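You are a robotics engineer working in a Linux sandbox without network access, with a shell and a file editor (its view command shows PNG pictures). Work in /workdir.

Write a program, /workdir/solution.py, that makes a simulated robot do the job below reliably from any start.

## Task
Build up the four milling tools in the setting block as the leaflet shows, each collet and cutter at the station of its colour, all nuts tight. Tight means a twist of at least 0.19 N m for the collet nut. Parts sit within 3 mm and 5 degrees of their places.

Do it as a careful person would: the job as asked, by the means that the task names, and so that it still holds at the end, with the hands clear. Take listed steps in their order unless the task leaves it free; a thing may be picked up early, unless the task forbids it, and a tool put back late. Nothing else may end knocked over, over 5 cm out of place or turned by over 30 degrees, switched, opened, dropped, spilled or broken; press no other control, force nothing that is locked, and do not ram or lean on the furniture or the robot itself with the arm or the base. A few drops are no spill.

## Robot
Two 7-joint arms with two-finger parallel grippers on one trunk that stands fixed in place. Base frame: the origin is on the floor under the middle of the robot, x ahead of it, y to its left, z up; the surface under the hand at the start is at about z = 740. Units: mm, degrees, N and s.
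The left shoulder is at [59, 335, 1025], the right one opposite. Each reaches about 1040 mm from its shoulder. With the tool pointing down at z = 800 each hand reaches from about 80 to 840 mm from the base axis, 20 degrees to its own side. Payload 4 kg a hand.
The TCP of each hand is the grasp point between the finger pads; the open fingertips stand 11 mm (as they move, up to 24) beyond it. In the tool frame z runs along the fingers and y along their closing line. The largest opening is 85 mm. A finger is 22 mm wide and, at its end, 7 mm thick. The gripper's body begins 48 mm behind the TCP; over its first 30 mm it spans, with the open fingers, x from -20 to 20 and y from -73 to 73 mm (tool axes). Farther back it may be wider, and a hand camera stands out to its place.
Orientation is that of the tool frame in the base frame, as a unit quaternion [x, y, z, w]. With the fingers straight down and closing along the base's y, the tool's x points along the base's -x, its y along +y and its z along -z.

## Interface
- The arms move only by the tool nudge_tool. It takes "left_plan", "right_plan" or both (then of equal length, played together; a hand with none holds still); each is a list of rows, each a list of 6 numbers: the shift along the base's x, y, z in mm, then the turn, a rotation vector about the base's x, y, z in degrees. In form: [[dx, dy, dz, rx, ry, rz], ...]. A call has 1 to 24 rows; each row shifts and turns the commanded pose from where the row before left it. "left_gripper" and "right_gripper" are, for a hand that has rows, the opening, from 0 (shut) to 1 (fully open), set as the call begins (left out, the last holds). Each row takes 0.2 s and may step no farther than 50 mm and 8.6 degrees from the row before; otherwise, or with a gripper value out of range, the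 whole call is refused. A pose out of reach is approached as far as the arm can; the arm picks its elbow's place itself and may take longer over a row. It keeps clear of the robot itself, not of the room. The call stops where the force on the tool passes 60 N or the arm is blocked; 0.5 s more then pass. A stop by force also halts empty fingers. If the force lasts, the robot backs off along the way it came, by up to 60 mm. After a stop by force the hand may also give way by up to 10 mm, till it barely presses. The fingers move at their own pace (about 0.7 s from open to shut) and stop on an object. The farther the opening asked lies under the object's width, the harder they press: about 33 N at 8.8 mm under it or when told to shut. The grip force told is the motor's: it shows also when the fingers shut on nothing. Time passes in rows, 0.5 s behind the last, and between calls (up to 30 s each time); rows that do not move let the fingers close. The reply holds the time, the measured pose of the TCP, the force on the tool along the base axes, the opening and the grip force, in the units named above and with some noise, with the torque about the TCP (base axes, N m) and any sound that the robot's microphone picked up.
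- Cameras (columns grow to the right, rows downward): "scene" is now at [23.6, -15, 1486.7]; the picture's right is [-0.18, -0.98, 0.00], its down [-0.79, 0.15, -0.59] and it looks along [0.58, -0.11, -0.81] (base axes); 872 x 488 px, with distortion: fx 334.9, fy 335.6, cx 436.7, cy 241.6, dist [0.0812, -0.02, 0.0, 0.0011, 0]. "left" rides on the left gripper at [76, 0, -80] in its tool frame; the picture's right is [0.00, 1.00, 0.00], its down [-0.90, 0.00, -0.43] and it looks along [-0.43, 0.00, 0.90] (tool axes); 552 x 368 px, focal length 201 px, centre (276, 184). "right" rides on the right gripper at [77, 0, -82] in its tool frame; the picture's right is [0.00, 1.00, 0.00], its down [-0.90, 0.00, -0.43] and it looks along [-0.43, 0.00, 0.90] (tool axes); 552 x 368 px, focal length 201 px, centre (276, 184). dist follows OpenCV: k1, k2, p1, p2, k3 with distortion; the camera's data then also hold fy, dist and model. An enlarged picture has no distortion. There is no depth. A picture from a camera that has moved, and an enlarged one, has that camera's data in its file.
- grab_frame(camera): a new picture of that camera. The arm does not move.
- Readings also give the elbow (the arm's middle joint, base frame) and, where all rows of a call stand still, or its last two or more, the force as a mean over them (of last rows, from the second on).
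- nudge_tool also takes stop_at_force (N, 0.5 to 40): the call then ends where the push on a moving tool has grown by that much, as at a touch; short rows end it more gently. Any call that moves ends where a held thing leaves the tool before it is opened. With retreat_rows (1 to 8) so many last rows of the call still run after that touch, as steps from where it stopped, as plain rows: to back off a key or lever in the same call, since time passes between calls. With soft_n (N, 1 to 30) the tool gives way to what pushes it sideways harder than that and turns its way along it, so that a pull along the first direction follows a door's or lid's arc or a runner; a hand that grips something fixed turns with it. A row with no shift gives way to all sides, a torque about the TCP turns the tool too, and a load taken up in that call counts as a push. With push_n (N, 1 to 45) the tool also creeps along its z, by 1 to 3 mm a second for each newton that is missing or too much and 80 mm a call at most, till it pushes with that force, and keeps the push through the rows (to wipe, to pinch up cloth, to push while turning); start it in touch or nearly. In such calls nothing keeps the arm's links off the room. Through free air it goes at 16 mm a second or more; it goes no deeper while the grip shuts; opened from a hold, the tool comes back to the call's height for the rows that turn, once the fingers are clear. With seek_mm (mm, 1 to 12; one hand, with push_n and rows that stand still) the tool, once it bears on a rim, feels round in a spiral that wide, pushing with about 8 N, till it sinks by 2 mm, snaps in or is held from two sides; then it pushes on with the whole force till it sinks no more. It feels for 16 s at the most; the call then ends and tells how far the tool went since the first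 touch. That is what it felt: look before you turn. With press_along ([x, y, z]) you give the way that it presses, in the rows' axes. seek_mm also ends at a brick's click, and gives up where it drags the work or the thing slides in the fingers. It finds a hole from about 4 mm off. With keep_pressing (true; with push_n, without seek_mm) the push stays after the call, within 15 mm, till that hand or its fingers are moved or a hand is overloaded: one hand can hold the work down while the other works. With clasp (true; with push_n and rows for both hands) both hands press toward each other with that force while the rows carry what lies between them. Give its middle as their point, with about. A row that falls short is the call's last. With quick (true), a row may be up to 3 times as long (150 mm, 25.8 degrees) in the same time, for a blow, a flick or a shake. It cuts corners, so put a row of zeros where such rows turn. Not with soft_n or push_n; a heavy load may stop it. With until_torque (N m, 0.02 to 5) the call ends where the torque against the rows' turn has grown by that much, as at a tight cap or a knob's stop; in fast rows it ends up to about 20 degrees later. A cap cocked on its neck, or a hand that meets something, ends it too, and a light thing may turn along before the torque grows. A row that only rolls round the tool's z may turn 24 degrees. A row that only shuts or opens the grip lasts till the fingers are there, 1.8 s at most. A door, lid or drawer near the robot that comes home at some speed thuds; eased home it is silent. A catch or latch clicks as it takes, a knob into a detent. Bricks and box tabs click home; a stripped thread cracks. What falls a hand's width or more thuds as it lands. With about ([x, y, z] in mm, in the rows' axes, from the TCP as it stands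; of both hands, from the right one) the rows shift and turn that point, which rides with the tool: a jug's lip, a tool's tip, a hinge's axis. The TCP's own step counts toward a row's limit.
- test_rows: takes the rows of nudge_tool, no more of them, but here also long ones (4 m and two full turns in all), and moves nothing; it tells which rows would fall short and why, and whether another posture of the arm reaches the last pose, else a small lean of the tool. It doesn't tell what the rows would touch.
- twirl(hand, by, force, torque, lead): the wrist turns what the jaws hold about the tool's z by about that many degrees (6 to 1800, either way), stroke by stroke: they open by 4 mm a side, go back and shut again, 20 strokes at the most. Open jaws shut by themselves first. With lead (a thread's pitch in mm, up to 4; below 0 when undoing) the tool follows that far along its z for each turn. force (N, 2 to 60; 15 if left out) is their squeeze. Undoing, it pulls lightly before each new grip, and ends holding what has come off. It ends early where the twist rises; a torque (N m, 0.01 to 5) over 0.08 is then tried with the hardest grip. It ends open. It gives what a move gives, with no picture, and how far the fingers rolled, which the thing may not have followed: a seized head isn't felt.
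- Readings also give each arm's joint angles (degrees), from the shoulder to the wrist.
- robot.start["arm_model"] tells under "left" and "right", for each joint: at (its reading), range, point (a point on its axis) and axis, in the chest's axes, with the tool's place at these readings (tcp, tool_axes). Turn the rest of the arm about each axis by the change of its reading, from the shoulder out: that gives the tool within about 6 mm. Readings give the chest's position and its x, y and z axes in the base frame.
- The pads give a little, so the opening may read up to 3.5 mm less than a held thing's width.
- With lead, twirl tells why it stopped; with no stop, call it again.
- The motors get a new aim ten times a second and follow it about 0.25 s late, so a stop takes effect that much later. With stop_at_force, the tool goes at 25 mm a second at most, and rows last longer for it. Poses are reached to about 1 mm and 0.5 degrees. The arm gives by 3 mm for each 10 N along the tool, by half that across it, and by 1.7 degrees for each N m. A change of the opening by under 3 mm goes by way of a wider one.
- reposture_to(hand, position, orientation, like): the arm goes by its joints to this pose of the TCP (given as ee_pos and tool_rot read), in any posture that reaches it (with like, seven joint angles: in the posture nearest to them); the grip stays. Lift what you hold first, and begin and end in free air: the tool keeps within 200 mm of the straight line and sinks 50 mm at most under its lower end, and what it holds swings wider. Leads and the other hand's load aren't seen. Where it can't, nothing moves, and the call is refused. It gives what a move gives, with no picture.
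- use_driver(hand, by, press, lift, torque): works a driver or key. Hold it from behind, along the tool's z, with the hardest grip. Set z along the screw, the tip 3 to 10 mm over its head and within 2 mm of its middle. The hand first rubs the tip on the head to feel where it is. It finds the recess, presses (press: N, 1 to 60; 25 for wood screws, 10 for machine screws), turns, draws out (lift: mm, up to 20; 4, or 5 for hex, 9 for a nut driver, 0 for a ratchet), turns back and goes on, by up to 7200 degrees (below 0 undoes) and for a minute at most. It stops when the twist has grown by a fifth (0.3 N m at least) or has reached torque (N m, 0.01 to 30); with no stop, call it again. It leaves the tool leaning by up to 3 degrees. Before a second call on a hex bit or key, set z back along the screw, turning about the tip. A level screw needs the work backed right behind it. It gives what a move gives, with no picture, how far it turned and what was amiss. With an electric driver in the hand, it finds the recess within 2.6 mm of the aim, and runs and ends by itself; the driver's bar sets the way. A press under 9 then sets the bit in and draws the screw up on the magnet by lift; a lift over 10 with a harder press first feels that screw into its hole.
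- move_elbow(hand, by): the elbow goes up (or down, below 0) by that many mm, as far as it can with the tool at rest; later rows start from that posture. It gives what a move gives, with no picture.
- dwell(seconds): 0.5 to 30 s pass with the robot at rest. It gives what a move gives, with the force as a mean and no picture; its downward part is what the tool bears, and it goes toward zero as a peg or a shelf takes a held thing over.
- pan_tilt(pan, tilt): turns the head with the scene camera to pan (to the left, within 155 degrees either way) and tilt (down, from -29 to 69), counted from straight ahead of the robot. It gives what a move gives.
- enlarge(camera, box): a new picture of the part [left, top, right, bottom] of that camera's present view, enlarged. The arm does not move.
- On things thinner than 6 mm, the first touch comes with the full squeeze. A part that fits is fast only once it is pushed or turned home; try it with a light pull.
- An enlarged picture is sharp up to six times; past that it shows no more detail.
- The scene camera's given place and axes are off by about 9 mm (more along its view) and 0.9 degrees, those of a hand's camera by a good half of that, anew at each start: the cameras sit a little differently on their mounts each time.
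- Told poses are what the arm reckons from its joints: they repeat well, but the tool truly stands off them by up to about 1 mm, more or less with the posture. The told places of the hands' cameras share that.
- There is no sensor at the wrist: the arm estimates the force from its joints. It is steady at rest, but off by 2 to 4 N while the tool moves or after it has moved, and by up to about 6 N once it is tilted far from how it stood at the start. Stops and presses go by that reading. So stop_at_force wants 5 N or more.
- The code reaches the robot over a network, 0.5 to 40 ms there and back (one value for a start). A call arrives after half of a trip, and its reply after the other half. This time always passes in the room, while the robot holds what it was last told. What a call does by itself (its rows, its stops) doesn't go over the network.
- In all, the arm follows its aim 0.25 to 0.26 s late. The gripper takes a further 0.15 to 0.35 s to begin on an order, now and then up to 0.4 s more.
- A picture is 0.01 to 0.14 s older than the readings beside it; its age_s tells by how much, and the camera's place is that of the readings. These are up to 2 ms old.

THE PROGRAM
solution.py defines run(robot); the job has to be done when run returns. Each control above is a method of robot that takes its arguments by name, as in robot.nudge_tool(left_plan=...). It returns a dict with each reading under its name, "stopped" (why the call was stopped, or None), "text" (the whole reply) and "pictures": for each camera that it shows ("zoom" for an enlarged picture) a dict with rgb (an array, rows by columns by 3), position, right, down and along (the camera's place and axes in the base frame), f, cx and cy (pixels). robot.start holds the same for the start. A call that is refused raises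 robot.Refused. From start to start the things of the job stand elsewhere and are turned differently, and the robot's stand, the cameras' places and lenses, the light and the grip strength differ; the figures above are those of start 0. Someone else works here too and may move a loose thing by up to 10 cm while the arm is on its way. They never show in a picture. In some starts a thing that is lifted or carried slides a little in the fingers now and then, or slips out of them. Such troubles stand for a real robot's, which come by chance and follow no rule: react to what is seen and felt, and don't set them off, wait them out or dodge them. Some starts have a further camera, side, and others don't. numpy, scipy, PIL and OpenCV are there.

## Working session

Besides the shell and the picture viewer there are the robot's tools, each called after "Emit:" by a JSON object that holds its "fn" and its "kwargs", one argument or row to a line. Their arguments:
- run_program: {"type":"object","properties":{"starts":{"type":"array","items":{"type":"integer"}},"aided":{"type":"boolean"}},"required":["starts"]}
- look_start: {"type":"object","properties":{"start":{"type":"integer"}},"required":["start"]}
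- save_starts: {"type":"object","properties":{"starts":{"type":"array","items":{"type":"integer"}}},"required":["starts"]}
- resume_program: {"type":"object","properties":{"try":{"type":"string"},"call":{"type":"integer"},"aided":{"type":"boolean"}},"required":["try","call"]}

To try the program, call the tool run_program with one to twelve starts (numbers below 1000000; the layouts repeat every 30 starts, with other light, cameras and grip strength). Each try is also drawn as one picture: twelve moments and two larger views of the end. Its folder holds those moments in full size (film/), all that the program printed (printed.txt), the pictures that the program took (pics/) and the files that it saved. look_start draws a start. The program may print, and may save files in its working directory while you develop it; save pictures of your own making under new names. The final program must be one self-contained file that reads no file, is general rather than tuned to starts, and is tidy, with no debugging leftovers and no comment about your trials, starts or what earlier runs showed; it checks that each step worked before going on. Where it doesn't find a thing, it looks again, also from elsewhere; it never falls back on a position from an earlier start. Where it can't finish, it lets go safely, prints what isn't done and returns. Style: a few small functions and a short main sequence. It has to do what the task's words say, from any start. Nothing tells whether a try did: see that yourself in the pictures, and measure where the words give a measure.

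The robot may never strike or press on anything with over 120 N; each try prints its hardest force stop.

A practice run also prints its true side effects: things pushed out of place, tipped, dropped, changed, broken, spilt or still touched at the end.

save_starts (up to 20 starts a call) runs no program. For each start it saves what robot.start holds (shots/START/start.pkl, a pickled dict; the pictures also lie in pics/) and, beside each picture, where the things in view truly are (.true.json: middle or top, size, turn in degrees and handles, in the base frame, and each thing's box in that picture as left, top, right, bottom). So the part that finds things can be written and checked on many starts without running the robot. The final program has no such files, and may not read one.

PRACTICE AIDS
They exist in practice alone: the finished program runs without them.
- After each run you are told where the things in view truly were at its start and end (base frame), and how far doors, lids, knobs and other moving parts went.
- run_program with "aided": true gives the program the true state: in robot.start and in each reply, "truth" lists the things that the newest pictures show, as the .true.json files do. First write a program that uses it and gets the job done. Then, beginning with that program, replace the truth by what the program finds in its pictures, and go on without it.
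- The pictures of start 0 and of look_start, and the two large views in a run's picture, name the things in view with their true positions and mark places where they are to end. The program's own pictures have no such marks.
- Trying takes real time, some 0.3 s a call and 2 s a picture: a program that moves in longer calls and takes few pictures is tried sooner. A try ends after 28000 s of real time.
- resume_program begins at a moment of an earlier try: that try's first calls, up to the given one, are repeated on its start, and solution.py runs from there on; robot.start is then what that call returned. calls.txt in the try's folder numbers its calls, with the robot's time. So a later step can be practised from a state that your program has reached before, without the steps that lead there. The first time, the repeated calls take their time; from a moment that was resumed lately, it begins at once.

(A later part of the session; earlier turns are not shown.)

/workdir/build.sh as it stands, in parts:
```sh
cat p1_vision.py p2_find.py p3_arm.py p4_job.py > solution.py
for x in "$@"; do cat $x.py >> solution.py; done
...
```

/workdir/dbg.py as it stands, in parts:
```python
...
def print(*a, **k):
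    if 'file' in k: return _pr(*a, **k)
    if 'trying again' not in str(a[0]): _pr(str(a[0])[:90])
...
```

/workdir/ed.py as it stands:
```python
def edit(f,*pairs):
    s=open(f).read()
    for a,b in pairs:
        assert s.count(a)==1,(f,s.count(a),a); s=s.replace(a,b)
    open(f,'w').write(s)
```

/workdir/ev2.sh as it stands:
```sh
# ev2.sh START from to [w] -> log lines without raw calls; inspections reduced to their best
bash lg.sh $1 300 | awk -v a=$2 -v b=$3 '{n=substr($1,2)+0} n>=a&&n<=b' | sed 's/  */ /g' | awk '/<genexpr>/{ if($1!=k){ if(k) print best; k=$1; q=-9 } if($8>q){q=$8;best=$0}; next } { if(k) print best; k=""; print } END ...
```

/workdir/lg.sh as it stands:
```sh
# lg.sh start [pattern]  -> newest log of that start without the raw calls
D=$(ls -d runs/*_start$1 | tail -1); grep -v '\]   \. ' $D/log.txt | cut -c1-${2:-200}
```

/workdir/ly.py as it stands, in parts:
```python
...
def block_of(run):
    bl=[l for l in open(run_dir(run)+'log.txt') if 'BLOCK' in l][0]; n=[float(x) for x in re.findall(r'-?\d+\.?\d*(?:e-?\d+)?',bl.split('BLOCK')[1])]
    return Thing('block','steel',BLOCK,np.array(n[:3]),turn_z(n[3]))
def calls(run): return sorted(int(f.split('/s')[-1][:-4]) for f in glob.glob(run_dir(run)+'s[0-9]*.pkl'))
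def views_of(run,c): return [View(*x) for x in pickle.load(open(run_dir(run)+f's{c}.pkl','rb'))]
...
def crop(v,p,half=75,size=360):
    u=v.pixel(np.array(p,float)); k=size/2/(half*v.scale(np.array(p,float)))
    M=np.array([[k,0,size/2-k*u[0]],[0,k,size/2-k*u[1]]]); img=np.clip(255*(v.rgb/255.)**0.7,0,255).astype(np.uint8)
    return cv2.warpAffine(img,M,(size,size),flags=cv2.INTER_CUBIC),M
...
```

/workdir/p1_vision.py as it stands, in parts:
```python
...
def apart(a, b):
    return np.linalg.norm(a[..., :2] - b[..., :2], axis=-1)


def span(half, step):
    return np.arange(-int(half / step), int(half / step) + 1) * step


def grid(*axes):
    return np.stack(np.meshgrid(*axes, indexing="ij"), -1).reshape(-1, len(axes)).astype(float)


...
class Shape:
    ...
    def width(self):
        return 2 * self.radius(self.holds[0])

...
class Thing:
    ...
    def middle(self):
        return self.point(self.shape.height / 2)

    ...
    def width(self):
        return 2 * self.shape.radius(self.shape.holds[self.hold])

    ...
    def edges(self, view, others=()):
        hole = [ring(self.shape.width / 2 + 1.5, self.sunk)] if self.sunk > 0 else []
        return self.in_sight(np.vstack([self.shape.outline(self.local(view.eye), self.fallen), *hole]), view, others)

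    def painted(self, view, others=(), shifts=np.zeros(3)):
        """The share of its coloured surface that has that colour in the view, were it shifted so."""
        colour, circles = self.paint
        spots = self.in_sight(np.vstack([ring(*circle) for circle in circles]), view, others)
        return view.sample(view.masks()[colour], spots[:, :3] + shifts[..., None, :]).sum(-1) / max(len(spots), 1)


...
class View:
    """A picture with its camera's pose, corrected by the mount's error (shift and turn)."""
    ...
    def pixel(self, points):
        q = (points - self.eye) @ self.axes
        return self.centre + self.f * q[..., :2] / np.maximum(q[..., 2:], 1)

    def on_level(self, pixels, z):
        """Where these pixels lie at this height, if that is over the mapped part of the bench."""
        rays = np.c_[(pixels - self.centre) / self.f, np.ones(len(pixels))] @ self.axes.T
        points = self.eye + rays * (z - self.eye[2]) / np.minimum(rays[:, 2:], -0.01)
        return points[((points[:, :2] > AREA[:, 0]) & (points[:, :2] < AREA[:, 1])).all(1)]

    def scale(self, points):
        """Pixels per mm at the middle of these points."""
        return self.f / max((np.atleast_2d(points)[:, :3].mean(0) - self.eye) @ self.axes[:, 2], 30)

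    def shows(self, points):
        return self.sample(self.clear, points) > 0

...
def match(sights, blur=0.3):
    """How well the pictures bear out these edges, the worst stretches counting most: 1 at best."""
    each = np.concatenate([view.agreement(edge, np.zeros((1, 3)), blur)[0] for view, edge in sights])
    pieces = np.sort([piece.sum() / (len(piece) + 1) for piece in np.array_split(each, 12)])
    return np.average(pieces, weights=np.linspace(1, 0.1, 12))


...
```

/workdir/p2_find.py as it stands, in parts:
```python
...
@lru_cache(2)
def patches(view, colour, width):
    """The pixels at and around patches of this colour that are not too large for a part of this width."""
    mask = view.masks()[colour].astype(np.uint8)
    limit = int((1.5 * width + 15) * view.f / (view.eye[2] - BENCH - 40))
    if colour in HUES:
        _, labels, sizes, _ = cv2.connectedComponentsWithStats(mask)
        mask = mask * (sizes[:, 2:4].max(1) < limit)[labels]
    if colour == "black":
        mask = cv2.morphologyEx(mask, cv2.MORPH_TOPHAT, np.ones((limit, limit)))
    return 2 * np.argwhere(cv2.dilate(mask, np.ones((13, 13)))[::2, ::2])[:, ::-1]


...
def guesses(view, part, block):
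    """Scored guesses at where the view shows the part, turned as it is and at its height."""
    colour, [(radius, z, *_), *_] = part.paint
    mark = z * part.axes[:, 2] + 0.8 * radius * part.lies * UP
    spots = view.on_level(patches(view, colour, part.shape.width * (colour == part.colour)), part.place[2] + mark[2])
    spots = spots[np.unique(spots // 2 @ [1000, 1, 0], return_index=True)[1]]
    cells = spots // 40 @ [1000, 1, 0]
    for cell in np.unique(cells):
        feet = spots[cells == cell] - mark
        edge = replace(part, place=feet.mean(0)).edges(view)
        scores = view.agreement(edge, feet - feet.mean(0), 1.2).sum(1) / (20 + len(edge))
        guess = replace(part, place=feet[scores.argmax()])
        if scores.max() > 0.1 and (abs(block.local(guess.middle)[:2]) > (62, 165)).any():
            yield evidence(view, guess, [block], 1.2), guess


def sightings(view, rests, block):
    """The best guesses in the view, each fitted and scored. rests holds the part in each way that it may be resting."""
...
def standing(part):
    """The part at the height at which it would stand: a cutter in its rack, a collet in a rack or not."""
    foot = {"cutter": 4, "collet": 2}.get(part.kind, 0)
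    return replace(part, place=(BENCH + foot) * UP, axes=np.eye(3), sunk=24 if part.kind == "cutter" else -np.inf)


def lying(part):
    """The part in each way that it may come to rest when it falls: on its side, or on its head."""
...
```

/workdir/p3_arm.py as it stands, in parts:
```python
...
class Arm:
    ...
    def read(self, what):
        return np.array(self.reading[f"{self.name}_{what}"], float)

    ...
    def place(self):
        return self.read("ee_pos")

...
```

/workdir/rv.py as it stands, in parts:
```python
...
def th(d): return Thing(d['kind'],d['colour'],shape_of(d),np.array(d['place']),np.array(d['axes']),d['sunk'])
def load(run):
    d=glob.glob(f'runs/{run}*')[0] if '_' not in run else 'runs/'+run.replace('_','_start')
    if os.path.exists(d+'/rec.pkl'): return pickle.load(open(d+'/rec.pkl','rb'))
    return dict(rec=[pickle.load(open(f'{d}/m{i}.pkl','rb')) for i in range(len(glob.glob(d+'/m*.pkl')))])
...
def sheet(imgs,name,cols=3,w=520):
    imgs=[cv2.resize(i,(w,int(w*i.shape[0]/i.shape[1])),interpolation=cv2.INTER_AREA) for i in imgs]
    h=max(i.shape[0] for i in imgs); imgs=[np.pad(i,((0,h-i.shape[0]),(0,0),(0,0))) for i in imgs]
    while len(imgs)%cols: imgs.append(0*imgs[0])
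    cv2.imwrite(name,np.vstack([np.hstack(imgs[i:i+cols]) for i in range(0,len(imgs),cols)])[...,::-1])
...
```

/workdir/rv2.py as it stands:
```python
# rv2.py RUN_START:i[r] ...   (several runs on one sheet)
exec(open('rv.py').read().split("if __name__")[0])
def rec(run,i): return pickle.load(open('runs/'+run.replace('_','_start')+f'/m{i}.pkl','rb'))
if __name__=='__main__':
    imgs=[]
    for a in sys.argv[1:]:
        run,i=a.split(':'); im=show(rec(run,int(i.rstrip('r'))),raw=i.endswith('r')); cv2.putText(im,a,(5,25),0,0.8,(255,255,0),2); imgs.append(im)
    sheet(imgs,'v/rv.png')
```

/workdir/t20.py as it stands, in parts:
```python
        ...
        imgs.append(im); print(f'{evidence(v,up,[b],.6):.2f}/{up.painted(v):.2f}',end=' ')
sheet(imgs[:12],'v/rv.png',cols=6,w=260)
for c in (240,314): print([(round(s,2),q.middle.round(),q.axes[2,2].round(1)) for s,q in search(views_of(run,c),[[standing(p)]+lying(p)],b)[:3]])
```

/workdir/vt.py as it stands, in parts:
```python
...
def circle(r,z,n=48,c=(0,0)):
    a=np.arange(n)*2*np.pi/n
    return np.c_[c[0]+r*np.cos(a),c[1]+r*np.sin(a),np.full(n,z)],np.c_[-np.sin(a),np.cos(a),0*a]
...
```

```bash
cd /workdir && bash ev2.sh 65 491 680 200; python3 -c "
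exec(open('ly.py').read().split(\"if __name__=='__main__':\n    for s\")[0])
for r in ('017_65','017_72','017_67'):
    print(r,calls(r))
    c=calls(r)[-1]
"
```

```text
[491 877] HOOK drop 69
[495 882] X transfer the cutter slipped out of the fingers
[507 886] S cutter yellow 49 0.63@668,-589L152 0.28@648,-564L-46 0.10@876,-252L-89
[511 894] M 119 <genexpr> cutter q 0.16 p 0.00 moved [ 0.3 -4.4 3.3] at [ 687.7 -600.3 767. ] err [-10.5 11.2 31.4] tilt 74.1/90
[585 941] S cutter yellow 49 0.62@665,-587L152 0.27@645,-552L-33 0.25@584,-30L-56
[587 952] !! reposture_to Refused('it found no way there; nothing moved')
[592 957] M 148 <genexpr> cutter q 0.12 p 0.00 moved [-0.7 -9.7 13.3] at [ 609. -546.1 805.9] err [-21.3 23.4 45.5] tilt 108.7/90
[667 1013] S cutter yellow 49 0.64@667,-588L152 0.26@964,653L44 0.22@670,-560L130
[671 1028] M 155 <genexpr> cutter q 0.01 p 0.00 moved [ 0.5 0. -1. ] at [995.8 692.6 761.6] err [ 305.1 1247.5 25.8] tilt 74.6/90
[673 1037] PLAN nut black right [542.1 138.8 766.6 90. 8. 0. ] [ 631.6 -163.6 856.9 90. 8. 0. ] seat
[675 1043] M 168 sight nut q 0.82 p 1.00 moved [-0.7 0.3 -0.3] at [541.5 140.9 739.4] err [ 0.5 0.9 -0.6] tilt 0.0/0
[679 1049] HOOK drop 83
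017_65 [82, 113, 190, 221, 247, 305, 377, 423, 465, 511, 592, 671, 695]
017_72 [82, 110, 188, 256, 299, 345, 398, 442, 516, 590, 614]
017_67 [82, 110, 162, 191, 265, 329, 375, 455, 533, 555, 595]
```

```bash
cd /workdir && grep -n "HOOK\|DONE\|^.\{0,12\} X" runs/017_start72/log.txt | cut -c1-170 | tail -14;  grep -n "HOOK\|DONE\|^.\{0,12\} X" runs/017_start67/log.txt | cut -c1-170 | tail -24
```

```text
242:[280 496] HOOK drop 69
246:[283 501] X transfer the collet slipped out of the fingers
276:[317 535] DONE collet green
284:[325 551] HOOK drop 101
289:[329 556] X transfer the collet slipped out of the fingers
332:[375 608] DONE collet yellow
340:[383 621] HOOK drop 99
344:[386 626] X transfer the cutter slipped out of the fingers
370:[419 663] DONE cutter green
377:[426 674] HOOK drop 64
382:[430 679] X transfer the cutter slipped out of the fingers
422:[597 806] HOOK drop 56
426:[600 810] X transfer the nut slipped out of the fingers
454:[634 867] DONE nut green
1:[0 0] HOOK blue red
40:[90 95] HOOK drop 50
45:[94 100] X transfer the holder slipped out of the fingers
105:[147 226] DONE holder red
109:[150 233] X transfer the holder is not where it was
120:[170 281] HOOK drop 105
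125:[174 286] X transfer the holder slipped out of the fingers
195:[236 422] DONE holder blue
204:[245 446] HOOK drop 55
209:[249 451] X transfer the holder slipped out of the fingers
270:[303 574] DONE holder green
277:[310 585] HOOK drop 71
281:[313 590] X transfer the collet slipped out of the fingers
313:[349 627] DONE collet red
321:[357 640] HOOK drop 107
326:[361 645] X transfer the collet slipped out of the fingers
380:[540 815] HOOK drop 85
384:[543 820] X transfer the cutter slipped out of the fingers
407:[572 858] DONE cutter red
414:[579 871] HOOK drop 86
418:[582 877] X transfer the nut slipped out of the fingers
443:[613 928] DONE nut red
```

```bash
cd /workdir && bash ev2.sh 65 0 92 200 | grep " S "; bash ev2.sh 72 426 600 200; echo; bash ev2.sh 67 357 540 200; cat > t22.py <<'EOF'
exec(open('ly.py').read().split("if __name__=='__main__':\n    for s")[0])
imgs=[]
for a in sys.argv[1:]:
    run,c,p=a.split(':'); p=np.array([float(x) for x in p.split(',')]); V=views_of(run,int(c))
    V=sorted([v for v in V if v.shows(p[None])[0]],key=lambda v:-v.scale(p))[:3]
    print(a,len(V))
    for v in V: im,M=crop(v,p); cv2.putText(im,a[:11],(5,25),0,0.8,(255,255,0),2); imgs.append(im)
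sheet(imgs,'v/rv.png',cols=3,w=360)
EOF
python3 t22.py 017_65:511:666,-587,747 017_72:442:383,-839,747 017_72:516:383,-839,747 017_72:590:383,-839,747 017_67:375:545,-380,758
```

```text
[82 51] S holder steel 1 1.08@392,-25 1.05@742,-230 1.03@739,-98 0.96@830,111 0.29@581,-529 0.25@581,-489
[82 51] S nut black 1 1.29@542,141 1.22@573,-5 1.19@501,15 1.17@397,89 0.41@656,139 0.39@742,140
[82 51] S collet red 1 0.75@420,-525 0.10@766,167 0.10@1026,339
[82 51] S collet blue 1 1.02@529,-290 0.18@535,-268 0.10@654,-12
[82 51] S collet green 1 1.09@660,-596
[82 51] S collet yellow 1 1.14@444,-395 0.06@462,-413 0.04@739,-489
[82 51] S cutter red 1 0.85@719,-434 0.17@876,-365 0.16@917,314
[82 51] S cutter blue 1 0.90@761,-524 0.37@524,-275 0.21@681,-28
[82 51] S cutter green 1 0.85@697,-387 0.26@656,-590 0.04@867,-427
[82 51] S cutter yellow 1 0.74@738,-477 0.28@759,-529 0.27@457,-410
[426 674] HOOK drop 64
[430 679] X transfer the cutter slipped out of the fingers
[442 684] S cutter yellow 49 0.17@817,-407L88 0.15@742,-655L133 0.14@850,-207L-103
[516 728] S cutter yellow 49 0.21@1041,400L1 0.20@695,-602L151 0.19@815,-252
[590 780] S cutter yellow 49 0.32@696,-596L-170 0.24@383,-840L145 0.20@816,-400
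[591 780] PLAN nut black right [448.3 319.8 767.6 40. 24. 0. ] [ 575.7 -242.4 858.1 40. 24. 0. ] seat
[593 800] M 81 sight nut q 0.76 p 1.00 moved [-1.1 -0.5 0.8] at [452. 323.3 740.3] err [ 0. -0.7 0.3] tilt 0.0/0
[597 806] HOOK drop 56
[600 810] X transfer the nut slipped out of the fingers

[357 640] HOOK drop 107
[361 645] X transfer the collet slipped out of the fingers
[375 660] S collet blue 26 0.20@572,-423 0.16@539,-398 0.13@662,-418
[449 705] S collet blue 26 0.62@546,-382U 0.22@925,577L-24 0.21@995,-375L-66
[455 740] M 81 <genexpr> collet q 0.53 p 0.35 moved [1.1 1.5 1. ] at [ 547. -380.2 777. ] err [ 2. -0.2 0.5] tilt 180.0/180
[529 782] S collet blue 26 0.38@987,-222L122 0.23@546,-402 0.22@993,-393L-73
[533 803] M 85 <genexpr> collet q 0.09 p 0.00 moved [-6.4 -6.3 12.3] at [ 992.1 -241.9 758.1] err [436.4 152.4 5. ] tilt 74.7/180
[534 803] PLAN cutter red right [ 740.1 -428.8 823.1 0. 8. 0. ] [ 628.1 -135.8 881.3 0. 8. 0. ] seat
[536 809] M 87 sight cutter q 0.62 p 0.69 moved [-2.4 3.2 0. ] at [ 739. -425.6 743.8] err [ 0. 0.4 -0.2] tilt 0.0/0
[540 815] HOOK drop 85
017_65:511:666,-587,747 3
017_72:442:383,-839,747 0
017_72:516:383,-839,747 0
017_72:590:383,-839,747 1
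017_67:375:545,-380,758 3
```

View /workdir/v/rv.png

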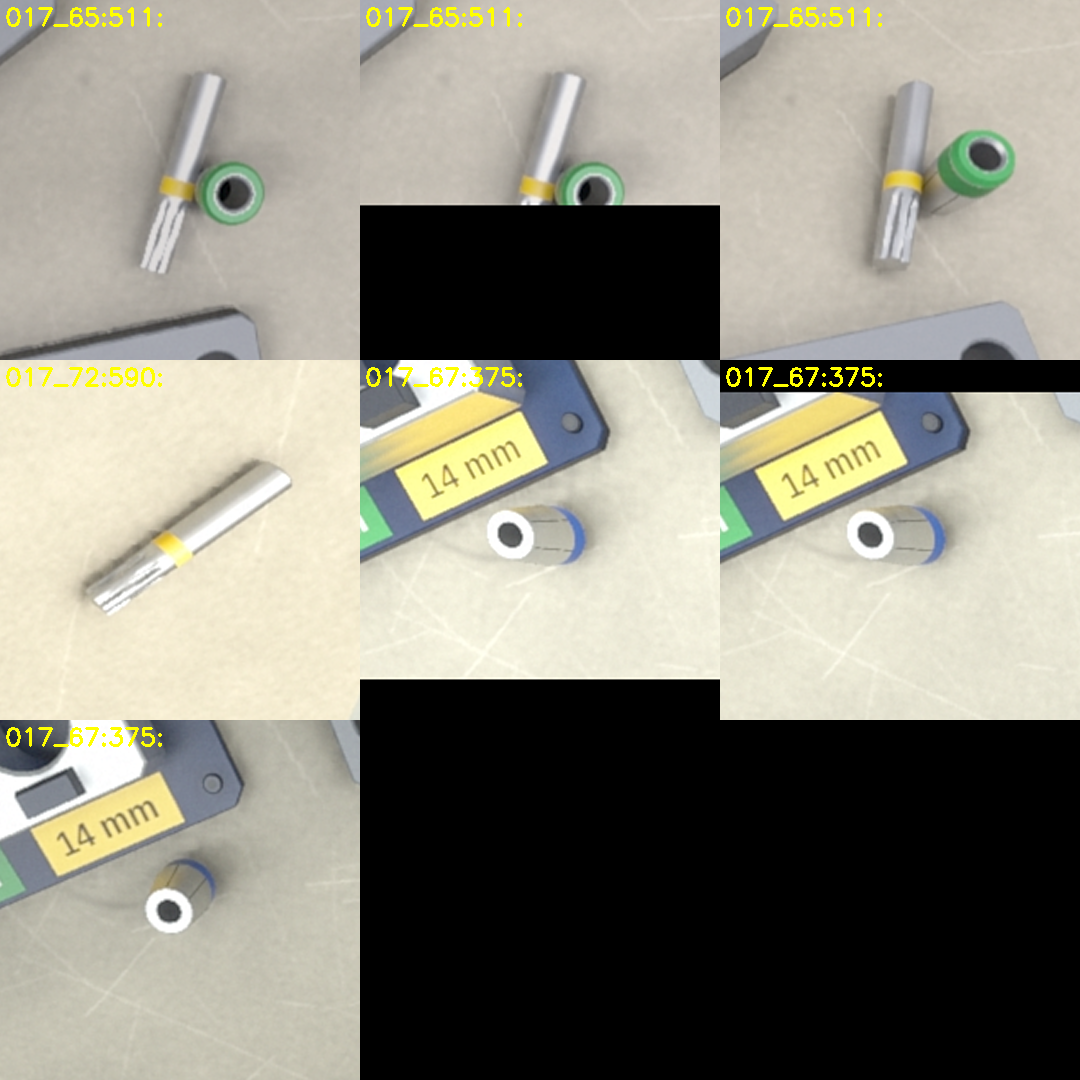

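```bash
cd /workdir && cat t20.py; cat > t23.py <<'EOF'
exec(open('ly.py').read().split("if __name__=='__main__':\n    for s")[0])
def shape_for(kind,colour): return th(dict(kind=kind,colour=colour,place=np.zeros(3),axes=np.eye(3),sunk=-np.inf))
run='017_67'; b=block_of(run); p=shape_for('collet','blue'); U=lying(p)[-1]; U.place=np.array([545.,-380,777])
for c in (375,455,533):
  for v in views_of(run,c):
    if v.shows(U.middle[None])[0]:
        g=[(round(s,2),np.int32(x.place[:2])) for s,x in guesses(v,lying(p)[-1],b) if apart(x.place,U.place)<40]
        print(c,np.int32(v.eye),f'sc {v.scale(U.place):.1f} match {match([(v,U.edges(v,[b]))],1.2):.2f} paint {U.painted(v,[b]):.2f}',g,[(round(s,2),np.int32(x.middle[:2]),x.lies) for s,x,_ in sightings(v,[standing(p)]+lying(p),b) if apart(x.place,U.place)<60])
EOF
python3 t23.py
```

```text
exec(open('ly.py').read().split("if __name__=='__main__':\n    for s")[0])
run,c='016_46',240; V=views_of(run,c); b=block_of(run); F=fallen(run,c); print(F)
p=th(dict(kind='collet',colour='yellow',place=np.zeros(3),axes=np.eye(3),sunk=-np.inf)); up=lying(p)[-1]; up.place[:2]=F[0]['centre'][:2]
imgs=[]
for v in V+views_of(run,314):
    if v.shows(up.middle[None])[0]:
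        im,M=crop(v,up.middle,35,260); 
        for u in v.pixel(up.edges(v)[:,:3]): cv2.circle(im,tuple(np.rint(M@np.r_[u,1]).astype(int).tolist()),1,(255,0,255),-1)
        imgs.append(im); print(f'{evidence(v,up,[b],.6):.2f}/{up.painted(v):.2f}',end=' ')
sheet(imgs[:12],'v/rv.png',cols=6,w=260)
for c in (240,314): print([(round(s,2),q.middle.round(),q.axes[2,2].round(1)) for s,q in search(views_of(run,c),[[standing(p)]+lying(p)],b)[:3]])
375 [ 469 -555 1097] sc 1.6 match 0.42 paint 0.48 [(np.float64(0.0), array([ 545, -384], dtype=int32))] [(np.float64(0.15), array([ 539, -398], dtype=int32), False)]
375 [ 469 -555 1097] sc 1.6 match 0.47 paint 0.48 [(np.float64(0.0), array([ 545, -385], dtype=int32))] [(np.float64(0.2), array([ 572, -423], dtype=int32), False), (np.float64(0.16), array([ 539, -398], dtype=int32), False), (np.float64(0.13), array([ 584, -415], dtype=int32), True), (np.float64(0.07), array([ 554, -389], dtype=int32), True)]
375 [ 607 -493 1084] sc 1.5 match 0.40 paint 0.35 [(np.float64(0.0), array([ 553, -394], dtype=int32))] [(np.float64(0.11), array([ 583, -416], dtype=int32), False), (np.float64(0.07), array([ 541, -382], dtype=int32), True)]
375 [ 607 -493 1084] sc 1.5 match 0.44 paint 0.35 [(np.float64(0.0), array([ 552, -394], dtype=int32))] [(np.float64(0.05), array([ 546, -378], dtype=int32), True)]
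455 [ 586  -80 1104] sc 1.5 match 0.65 paint 0.57 [(np.float64(0.35), array([ 547, -378], dtype=int32)), (np.float64(0.0), array([ 551, -359], dtype=int32))] [(np.float64(0.62), array([ 545, -381], dtype=int32), False), (np.float64(0.11), array([ 550, -351], dtype=int32), False)]
455 [ 605 -449 1104] sc 1.4 match 0.40 paint 0.24 [(np.float64(0.0), array([ 548, -385], dtype=int32))] []
455 [ 531 -449 1085] sc 1.8 match 0.36 paint 0.24 [(np.float64(0.0), array([ 547, -394], dtype=int32))] []
533 [ 531 -218 1084] sc 1.8 match 0.56 paint 0.43 [(np.float64(0.0), array([ 545, -374], dtype=int32))] [(np.float64(0.1), array([ 546, -363], dtype=int32), False), (np.float64(0.05), array([ 546, -381], dtype=int32), True)]
533 [ 586 -220 1104] sc 1.5 match 0.54 paint 0.43 [(np.float64(0.0), array([ 550, -362], dtype=int32))] [(np.float64(0.16), array([ 550, -364], dtype=int32), False), (np.float64(0.06), array([ 546, -380], dtype=int32), True)]
533 [ 606 -590 1103] sc 1.4 match 0.50 paint 0.48 [(np.float64(0.0), array([ 547, -382], dtype=int32))] [(np.float64(0.15), array([ 552, -400], dtype=int32), False), (np.float64(0.09), array([ 582, -414], dtype=int32), False), (np.float64(0.07), array([ 547, -381], dtype=int32), True)]
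533 [ 531 -591 1084] sc 1.8 match 0.37 paint 0.48 [(np.float64(0.0), array([ 547, -384], dtype=int32))] [(np.float64(0.15), array([ 545, -401], dtype=int32), False), (np.float64(0.07), array([ 546, -381], dtype=int32), True)]
```

```bash
cd /workdir && cp p1_vision.py p1.bak && cp p2_find.py p2.bak && cp p3_arm.py p3.bak && cp p4_job.py p4.bak && python3 - <<'EOF'
from ed import edit
edit('p2_find.py',
('''def patches(view, colour, width):
    """The pixels at and around patches of this colour that are not too large for a part of this width."""''',
'''def patches(view, colour, width, spread):
    """The pixels at, and spread around, patches of this colour that are not too large for a part of this width."""'''),
('np.ones((13, 13)))[::2','np.ones((spread, spread)))[::2'),
('''    spots = view.on_level(patches(view, colour, part.shape.width * (colour == part.colour)), part.place[2] + mark[2])
''','''    pixels = patches(view, colour, part.shape.width * (colour == part.colour), 13 if part.lies or not part.fallen else 41)
    spots = view.on_level(pixels, part.place[2] + mark[2])
'''))
EOF
python3 t23.py
```

```text
375 [ 469 -555 1097] sc 1.6 match 0.42 paint 0.48 [(np.float64(0.0), array([ 543, -400], dtype=int32)), (np.float64(0.44), array([ 547, -378], dtype=int32))] [(np.float64(0.6), array([ 547, -379], dtype=int32), False), (np.float64(0.15), array([ 539, -398], dtype=int32), False)]
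375 [ 469 -555 1097] sc 1.6 match 0.47 paint 0.48 [(np.float64(0.0), array([ 543, -400], dtype=int32)), (np.float64(0.52), array([ 547, -380], dtype=int32)), (np.float64(-0.01), array([ 559, -358], dtype=int32))] [(np.float64(0.61), array([ 547, -379], dtype=int32), False), (np.float64(0.2), array([ 572, -423], dtype=int32), False), (np.float64(0.16), array([ 539, -398], dtype=int32), False), (np.float64(0.13), array([ 584, -415], dtype=int32), True), (np.float64(0.07), array([ 554, -389], dtype=int32), True)]
375 [ 607 -493 1084] sc 1.5 match 0.40 paint 0.35 [(np.float64(0.0), array([ 555, -400], dtype=int32)), (np.float64(0.1), array([ 547, -381], dtype=int32))] [(np.float64(0.11), array([ 583, -416], dtype=int32), False), (np.float64(0.09), array([ 582, -418], dtype=int32), False), (np.float64(0.46), array([ 546, -380], dtype=int32), False), (np.float64(0.07), array([ 541, -382], dtype=int32), True)]
375 [ 607 -493 1084] sc 1.5 match 0.44 paint 0.35 [(np.float64(0.0), array([ 555, -400], dtype=int32)), (np.float64(0.37), array([ 547, -380], dtype=int32))] [(np.float64(0.43), array([ 546, -380], dtype=int32), False), (np.float64(0.09), array([ 582, -418], dtype=int32), False), (np.float64(0.05), array([ 546, -378], dtype=int32), True)]
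455 [ 586  -80 1104] sc 1.5 match 0.65 paint 0.57 [(np.float64(0.58), array([ 545, -380], dtype=int32)), (np.float64(0.0), array([ 548, -358], dtype=int32))] [(np.float64(0.64), array([ 545, -381], dtype=int32), False), (np.float64(0.11), array([ 550, -351], dtype=int32), False)]
455 [ 605 -449 1104] sc 1.4 match 0.40 paint 0.24 [(np.float64(0.0), array([ 553, -400], dtype=int32)), (np.float64(0.15), array([ 545, -380], dtype=int32))] [(np.float64(0.25), array([ 546, -379], dtype=int32), False)]
455 [ 531 -449 1085] sc 1.8 match 0.36 paint 0.24 [(np.float64(0.0), array([ 547, -401], dtype=int32)), (np.float64(0.23), array([ 547, -380], dtype=int32))] [(np.float64(0.26), array([ 546, -380], dtype=int32), False)]
533 [ 531 -218 1084] sc 1.8 match 0.56 paint 0.43 [(np.float64(0.5), array([ 545, -381], dtype=int32)), (np.float64(0.02), array([ 559, -344], dtype=int32))] [(np.float64(0.59), array([ 546, -381], dtype=int32), False), (np.float64(0.1), array([ 546, -363], dtype=int32), False), (np.float64(0.05), array([ 546, -381], dtype=int32), True)]
533 [ 586 -220 1104] sc 1.5 match 0.54 paint 0.43 [(np.float64(0.43), array([ 547, -380], dtype=int32)), (np.float64(0.0), array([ 550, -359], dtype=int32))] [(np.float64(0.56), array([ 546, -380], dtype=int32), False), (np.float64(0.16), array([ 550, -364], dtype=int32), False), (np.float64(0.06), array([ 546, -380], dtype=int32), True)]
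533 [ 606 -590 1103] sc 1.4 match 0.50 paint 0.48 [(np.float64(0.0), array([ 550, -401], dtype=int32)), (np.float64(0.39), array([ 547, -378], dtype=int32))] [(np.float64(0.61), array([ 546, -378], dtype=int32), False), (np.float64(0.15), array([ 552, -400], dtype=int32), False), (np.float64(0.09), array([ 582, -414], dtype=int32), False), (np.float64(0.07), array([ 547, -381], dtype=int32), True)]
533 [ 531 -591 1084] sc 1.8 match 0.37 paint 0.48 [(np.float64(0.0), array([ 547, -400], dtype=int32)), (np.float64(0.48), array([ 547, -378], dtype=int32))] [(np.float64(0.62), array([ 547, -379], dtype=int32), False), (np.float64(0.15), array([ 545, -401], dtype=int32), False), (np.float64(0.07), array([ 546, -381], dtype=int32), True)]
```

```bash
cd /workdir && cat > t24.py <<'EOF'
import re,glob,numpy as np
for who in ('sight','<genexpr>'):
    T=[];F=[]
    for f in sorted(glob.glob('runs/01[4567]_start*/log.txt')):
        best={}
        for l in open(f):
            m=re.match(r'\[(\d+) \d+\]\s+M (\d+) '+who+r' (\w+) q (\S+) p (\S+) .*? at \[(.*?)\] ?(?:err \[(.*?)\] tilt (\S+)/(\S+))?',l)
            if m:
                e=np.linalg.norm(np.array(m[7].split(),float)) if m[7] else 99
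                r=(float(m[4]),float(m[5]),m[3],f.split('/')[1].replace('_start','_')+':'+m[2],round(e,1),m[9])
                if m[1] not in best or r>best[m[1]]: best[m[1]]=r
        for r in best.values(): (T if r[4]<8 else F).append(r)
    print(who,len(T),len(F))
    print(' true low :',*[r for r in sorted(T,key=lambda r:r[0]*r[1]**.5)[:10]],sep='\n   ')
    print(' false high:',*[r for r in sorted(F,key=lambda r:-r[0]*r[1]**.5)[:10]],sep='\n   ')
EOF
python3 t24.py
```

```text
sight 473 41
 true low :
   (0.27, 0.0, 'cutter', '014_3:63', np.float64(4.6), '0')
   (0.53, 0.0, 'cutter', '014_3:64', np.float64(5.6), '0')
   (0.58, 0.0, 'cutter', '014_9:37', np.float64(1.5), '0')
   (0.57, 0.0, 'cutter', '014_9:38', np.float64(1.6), '0')
   (0.4, 0.52, 'collet', '016_42:20', np.float64(1.0), '84')
   (0.3, 1.0, 'holder', '016_33:14', np.float64(1.1), '90')
   (0.3, 1.0, 'holder', '017_70:16', np.float64(1.1), '72')
   (0.33, 0.84, 'cutter', '017_62:115', np.float64(1.2), '90')
   (0.35, 0.8, 'holder', '017_62:21', np.float64(1.1), '90')
   (0.43, 0.55, 'holder', '016_42:4', np.float64(1.5), '71')
 false high:
   (0.35, 1.0, 'cutter', '015_42:16', np.float64(11.3), '90')
   (0.28, 1.0, 'cutter', '015_42:18', np.float64(11.5), '90')
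   (0.16, 0.79, 'nut', '015_39:31', np.float64(43.3), '0')
   (0.11, 0.66, 'holder', '015_40:7', np.float64(43.6), '20')
   (0.08, 0.77, 'holder', '015_42:5', np.float64(40.7), '90')
   (0.07, 0.63, 'holder', '015_40:9', np.float64(96.2), '0')
   (0.13, 0.14, 'holder', '015_42:1', np.float64(309.8), '0')
   (0.08, 0.32, 'nut', '014_8:54', np.float64(36.5), '90')
   (0.06, 0.4, 'holder', '015_39:1', np.float64(119.4), '0')
   (0.04, 0.61, 'holder', '015_39:2', np.float64(216.6), '0')
<genexpr> 63 33
 true low :
   (0.19, 0.48, 'holder', '016_33:37', np.float64(6.4), '90')
   (0.16, 0.87, 'holder', '016_35:31', np.float64(5.7), '90')
   (0.2, 0.91, 'holder', '016_35:5', np.float64(4.9), '90')
   (0.23, 0.74, 'holder', '016_33:5', np.float64(1.8), '90')
   (0.24, 0.94, 'holder', '016_33:32', np.float64(5.1), '90')
   (0.26, 0.9, 'holder', '016_35:8', np.float64(5.7), '90')
   (0.3, 0.71, 'holder', '016_33:61', np.float64(1.1), '90')
   (0.3, 0.9, 'holder', '016_33:44', np.float64(4.0), '90')
   (0.31, 0.87, 'holder', '016_33:25', np.float64(2.9), '90')
   (0.36, 0.68, 'holder', '017_67:7', np.float64(3.0), '90')
 false high:
   (0.19, 1.0, 'holder', '017_63:72', np.float64(9.2), '71')
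   (0.16, 0.8, 'holder', '017_63:84', np.float64(208.7), '0')
   (0.16, 0.7, 'holder', '016_33:51', np.float64(203.1), '0')
   (0.13, 0.69, 'holder', '016_35:37', np.float64(272.8), '0')
   (0.12, 0.73, 'holder', '016_35:29', np.float64(274.2), '0')
   (0.11, 0.82, 'holder', '016_35:35', np.float64(208.1), '0')
   (0.13, 0.58, 'holder', '016_33:69', np.float64(16.4), '90')
   (0.11, 0.52, 'holder', '016_33:70', np.float64(180.9), '0')
   (0.08, 0.94, 'holder', '016_35:14', np.float64(208.0), '0')
   (0.08, 0.88, 'holder', '016_35:34', np.float64(349.9), '0')
```

```bash
cd /workdir && sed -i 's/key=lambda r:-r\[0\]\*r\[1\]\*\*.5/key=lambda r:-r[0]/; s/key=lambda r:r\[0\]\*r\[1\]\*\*.5/key=lambda r:r[1]/' t24.py && python3 t24.py; python3 rv2.py 014_3:64 014_3:64r 014_9:37 014_9:37r 017_62:119 017_62:119r 017_62:123 017_62:123r
```

```text
sight 473 41
 true low :
   (0.27, 0.0, 'cutter', '014_3:63', np.float64(4.6), '0')
   (0.53, 0.0, 'cutter', '014_3:64', np.float64(5.6), '0')
   (0.58, 0.0, 'cutter', '014_9:37', np.float64(1.5), '0')
   (0.57, 0.0, 'cutter', '014_9:38', np.float64(1.6), '0')
   (0.64, 0.25, 'holder', '016_33:41', np.float64(0.5), '90')
   (0.67, 0.27, 'holder', '017_76:43', np.float64(0.8), '71')
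   (0.61, 0.33, 'holder', '016_36:8', np.float64(0.7), '90')
   (0.79, 0.39, 'collet', '014_3:24', np.float64(0.9), '0')
   (0.55, 0.39, 'holder', '017_65:82', np.float64(1.3), '90')
   (0.67, 0.43, 'holder', '017_63:16', np.float64(0.8), '90')
 false high:
   (0.43, 0.0, 'cutter', '014_10:68', np.float64(925.0), '86')
   (0.35, 1.0, 'cutter', '015_42:16', np.float64(11.3), '90')
   (0.28, 1.0, 'cutter', '015_42:18', np.float64(11.5), '90')
   (0.17, 0.0, 'cutter', '015_39:21', np.float64(71.1), '90')
   (0.16, 0.79, 'nut', '015_39:31', np.float64(43.3), '0')
   (0.15, 0.03, 'holder', '015_43:2', np.float64(188.6), '0')
   (0.13, 0.14, 'holder', '015_42:1', np.float64(309.8), '0')
   (0.11, 0.66, 'holder', '015_40:7', np.float64(43.6), '20')
   (0.08, 0.32, 'nut', '014_8:54', np.float64(36.5), '90')
   (0.08, 0.77, 'holder', '015_42:5', np.float64(40.7), '90')
<genexpr> 63 33
 true low :
   (0.53, 0.35, 'collet', '017_67:81', np.float64(2.1), '180')
   (0.47, 0.47, 'collet', '017_70:96', np.float64(1.0), '84')
   (0.19, 0.48, 'holder', '016_33:37', np.float64(6.4), '90')
   (0.49, 0.49, 'collet', '016_42:15', np.float64(1.2), '84')
   (0.58, 0.5, 'collet', '017_76:71', np.float64(0.6), '84')
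   (0.42, 0.61, 'collet', '017_62:2', np.float64(0.8), '84')
   (0.36, 0.68, 'holder', '017_67:7', np.float64(3.0), '90')
   (0.38, 0.69, 'holder', '016_33:28', np.float64(1.8), '90')
   (0.46, 0.69, 'holder', '017_72:8', np.float64(1.8), '90')
   (0.62, 0.7, 'collet', '017_72:67', np.float64(1.3), '84')
 false high:
   (0.19, 1.0, 'holder', '017_63:72', np.float64(9.2), '71')
   (0.16, 0.0, 'holder', '016_33:10', np.float64(32.2), '0')
   (0.16, 0.7, 'holder', '016_33:51', np.float64(203.1), '0')
   (0.16, 0.0, 'holder', '016_35:16', np.float64(281.7), '0')
   (0.16, 0.8, 'holder', '017_63:84', np.float64(208.7), '0')
   (0.16, 0.0, 'cutter', '017_65:119', np.float64(35.0), '90')
   (0.14, 0.0, 'holder', '016_33:55', np.float64(183.4), '0')
   (0.13, 0.58, 'holder', '016_33:69', np.float64(16.4), '90')
   (0.13, 0.69, 'holder', '016_35:37', np.float64(272.8), '0')
   (0.12, 0.73, 'holder', '016_35:29', np.float64(274.2), '0')
```

View /workdir/v/rv.png

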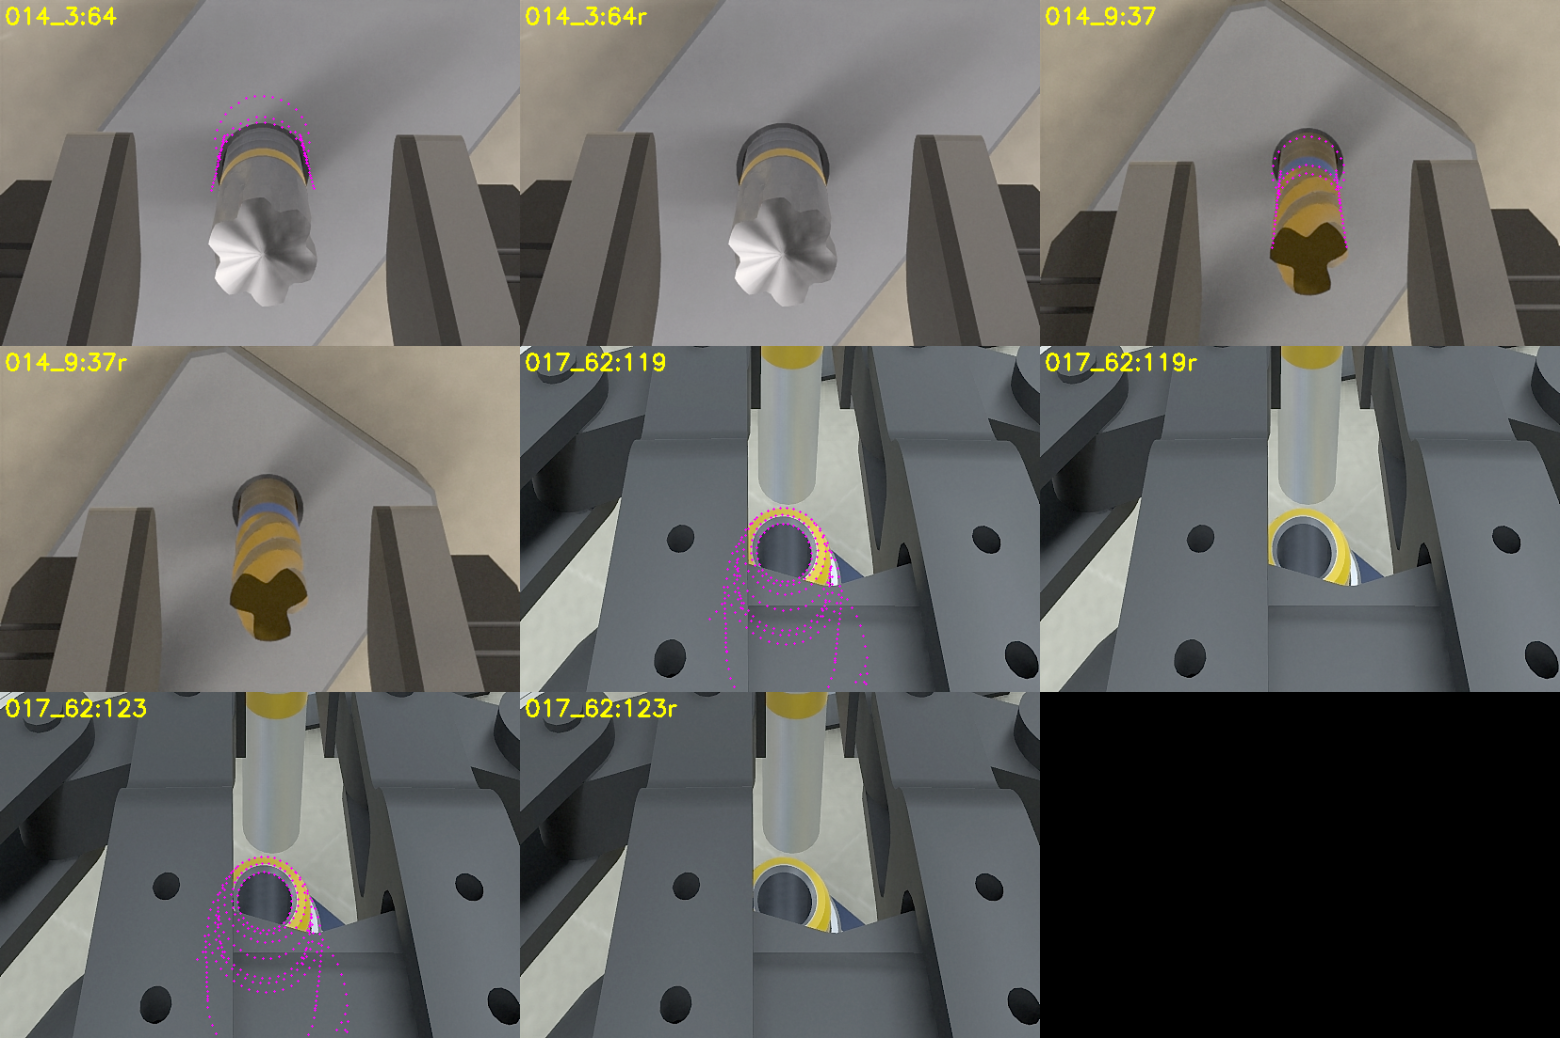

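```bash
cd /workdir && cat rv.py | head -40; cat > t25.py <<'EOF'
exec(open('rv2.py').read().split("if __name__=='__main__':\n    imgs")[0])
imgs=[]
for run,i,g in (('017_62',119,118),('017_62',123,122)):
    r=rec(run,i); v=View(*r['views'][0]); G=pickle.load(open('runs/'+run.replace('_','_start')+f'/g{g}.pkl','rb'))
    im=v.rgb.copy(); im[v.clear==0]//=2
    for (x,z),c in (((20,-48),(255,0,0)),((15,-48),(0,255,0)),((10,-48),(0,0,255)),((15,-52),(255,255,0))):
        for u in v.pixel(grid([x],span(30,1),[z])@G['axes'].T+G['place']): cv2.circle(im,tuple(np.int32(u).tolist()),1,c,-1)
    imgs.append(im)
sheet(imgs,'v/rv.png',cols=2,w=600)
EOF
python3 t25.py; bash ev2.sh 62 480 560 200 | head -40
```

```text
# review of recorded measures
import pickle, sys, glob
exec(open('dev.py').read())
def shape_of(d):
    k=d['kind']
    return BLOCK if k=='block' else HOLDER if k=='holder' else NUT if k=='nut' else (collet if k=='collet' else cutter)(SIZES[d['colour']])
def th(d): return Thing(d['kind'],d['colour'],shape_of(d),np.array(d['place']),np.array(d['axes']),d['sunk'])
def load(run):
    d=glob.glob(f'runs/{run}*')[0] if '_' not in run else 'runs/'+run.replace('_','_start')
    if os.path.exists(d+'/rec.pkl'): return pickle.load(open(d+'/rec.pkl','rb'))
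    return dict(rec=[pickle.load(open(f'{d}/m{i}.pkl','rb')) for i in range(len(glob.glob(d+'/m*.pkl')))])
def truth_of(r,t):
    T=[x for x in (r['truth'] or []) if NAMES.get(x['name'])==(t.kind,t.colour)]
    if not T: return None
    return min(T,key=lambda x:np.linalg.norm(np.array(x['centre'])-t.middle))
def show(r,things=None,raw=False):
    v=View(*r['views'][0]); img=np.ascontiguousarray(np.clip(255*(v.rgb/255.)**0.7,0,255).astype(np.uint8))
    if raw: return img
    things=things or [th(d) for d in r['out']]; others=[th(d) for d in r['others']]
    for t in things:
        for p in v.pixel(t.edges(v,[*others,*things])[:,:3]): cv2.circle(img,(int(round(p[0])),int(round(p[1]))),1,(255,0,255),-1)
    return img
def sheet(imgs,name,cols=3,w=520):
    imgs=[cv2.resize(i,(w,int(w*i.shape[0]/i.shape[1])),interpolation=cv2.INTER_AREA) for i in imgs]
    h=max(i.shape[0] for i in imgs); imgs=[np.pad(i,((0,h-i.shape[0]),(0,0),(0,0))) for i in imgs]
    while len(imgs)%cols: imgs.append(0*imgs[0])
    cv2.imwrite(name,np.vstack([np.hstack(imgs[i:i+cols]) for i in range(0,len(imgs),cols)])[...,::-1])
if __name__=='__main__':
    R=load(sys.argv[1])['rec']; imgs=[]
    for a in sys.argv[2:]:
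        i=int(a.rstrip('r')); im=show(R[i],raw=a.endswith('r')); cv2.putText(im,a,(5,25),0,0.9,(255,255,0),2); imgs.append(im)
    sheet(imgs,'v/rv.png')
[486 804] M 122 check_load cutter q 0.66 p 0.76 moved [ 0.3 -0.6 -1.1] at [ 629.1 -364.1 874.9] err [-0.6 0.8 0.9] tilt 0.5/1
[486 804] LOAD 1.67 1.67 slid [ 1.5 -0.2 -1.1] swung -1
[487 804] M 123 check_station collet q 0.11 p 0.36 moved [-0.9 0.6 -0.1] at [ 629.2 -362.9 809.9] err [-0.8 1.1 0.4] tilt 0.0/0
[490 812] M 124 check_load cutter q 0.46 p 0.84 moved [ 1.3 -0.3 -0.8] at [541.9 -52.6 778. ] err [-1.1 -0.1 2. ] tilt 88.7/89
[490 812] LOAD 1.58 1.58 slid [-0.5 0.3 -1.4] swung -1
[494 818] X transfer the yellow station does not look as it should
[495 818] PLAN cutter yellow left [ 472.8 -50.9 766. -180.2 0. 0. ] [ 619.6 -351. 872.3 -50. 89.1 0. ] seat
[497 820] M 125 sight cutter q 0.61 p 0.93 moved [-0.6 0.4 -0.1] at [542.2 -50.7 748.5] err [-1.8 0.3 2.2] tilt 89.0/90
[504 835] M 126 check_load cutter q 0.68 p 0.69 moved [-0. -0.1 -0.7] at [ 629.7 -364. 873.2] err [-0.2 0.6 0.2] tilt 0.7/1
[504 835] LOAD 1.68 1.68 slid [ 1.7 -0.4 -1.7] swung -1
[505 835] M 127 check_station collet q 0.15 p 0.38 moved [-0.8 0.5 -0.1] at [ 629.3 -363. 809.9] err [-0.7 1. 0.4] tilt 0.0/0
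[508 842] M 128 check_load cutter q 0.47 p 0.86 moved [-0.3 -0.1 0.3] at [539.1 -50.8 780.3] err [-1.9 0.3 2.4] tilt 88.5/89
[508 842] LOAD 1.67 1.67 slid [0.4 0.2 0.1] swung 0
[512 850] X transfer the yellow station does not look as it should
[513 850] PLAN cutter yellow left [ 472.6 -50.7 765.9 -180.1 0. 0. ] [ 619.7 -351.1 872.3 -50. 89. 0. ] seat
[515 851] M 129 sight cutter q 0.61 p 0.93 moved [-0.1 0.3 -0.3] at [542.5 -50.5 748.2] err [-1.5 0.5 1.9] tilt 89.1/90
[522 866] M 130 check_load cutter q 0.70 p 0.72 moved [ 0.9 -0.9 -2.4] at [ 629.2 -365.2 873.4] err [ 1. -1.2 -1.7] tilt 1.7/1
[522 866] LOAD 1.65 1.65 slid [ 3.9 -0.9 -3.4] swung -2
[523 866] M 131 check_station collet q 0.13 p 0.36 moved [-0.7 0.7 -0.2] at [ 629.3 -362.8 809.8] err [-0.7 1.2 0.3] tilt 0.0/0
[526 873] M 132 check_load cutter q 0.41 p 0.88 moved [ 1.4 -0.2 -0.7] at [540.2 -50.3 779.4] err [-0.8 -0.4 1. ] tilt 87.9/88
[526 873] LOAD 1.63 1.63 slid [-0.6 0.3 -1.4] swung -1
[530 880] X transfer the yellow station does not look as it should
[531 880] PLAN cutter yellow left [ 472.4 -50.8 765.6 -180. 0. 0. ] [ 619.3 -350.6 872.2 -50. 89.5 0. ] seat
[533 882] M 133 sight cutter q 0.59 p 0.93 moved [-0.2 -0.4 0.5] at [542.2 -51.2 748.7] err [-0.8 -0.2 2.3] tilt 89.2/90
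[540 896] M 134 check_load cutter q 0.69 p 0.69 moved [ 0.5 -0.6 -1.4] at [ 629.7 -365.1 874.5] err [ 0.1 0.6 -0.5] tilt 0.7/1
[540 896] LOAD 1.67 1.67 slid [ 2.5 -0.1 -1.4] swung -1
[541 896] M 135 check_station collet q 0.09 p 0.34 moved [-0.5 0.6 -0.1] at [ 629.5 -362.8 809.9] err [-0.5 1.2 0.4] tilt 0.0/0
[544 904] M 136 check_load cutter q 0.46 p 0.82 moved [-0.7 -0.1 0.2] at [541. -51.5 780.3] err [-1.9 -0.4 2.4] tilt 88.4/89
[544 904] LOAD 1.60 1.60 slid [ 0.7 0.2 -0. ] swung 0
[548 910] X transfer the yellow station does not look as it should
[549 910] PLAN cutter yellow left [ 471.6 -51. 766.1 -179.7 0. 0. ] [ 619.4 -350.8 872.2 -50. 89.4 0. ] seat
[551 913] M 137 sight cutter q 0.61 p 0.93 moved [ 0.4 0.2 -0.1] at [542. -50.4 748.6] err [-2. 0.4 2.3] tilt 89.0/90
[558 927] M 138 check_load cutter q 0.67 p 0.65 moved [-0.2 -0.2 0.3] at [ 630.9 -364.6 877. ] err [-0.7 1.3 1. ] tilt 0.5/1
[558 927] LOAD 1.65 1.65 slid [ 1.2 -0.2 -0.7] swung 0
[559 927] M 139 check_station collet q 0.10 p 0.36 moved [-0.7 0.6 -0.1] at [ 629.4 -362.9 809.9] err [-0.6 1.1 0.4] tilt 0.0/0
```

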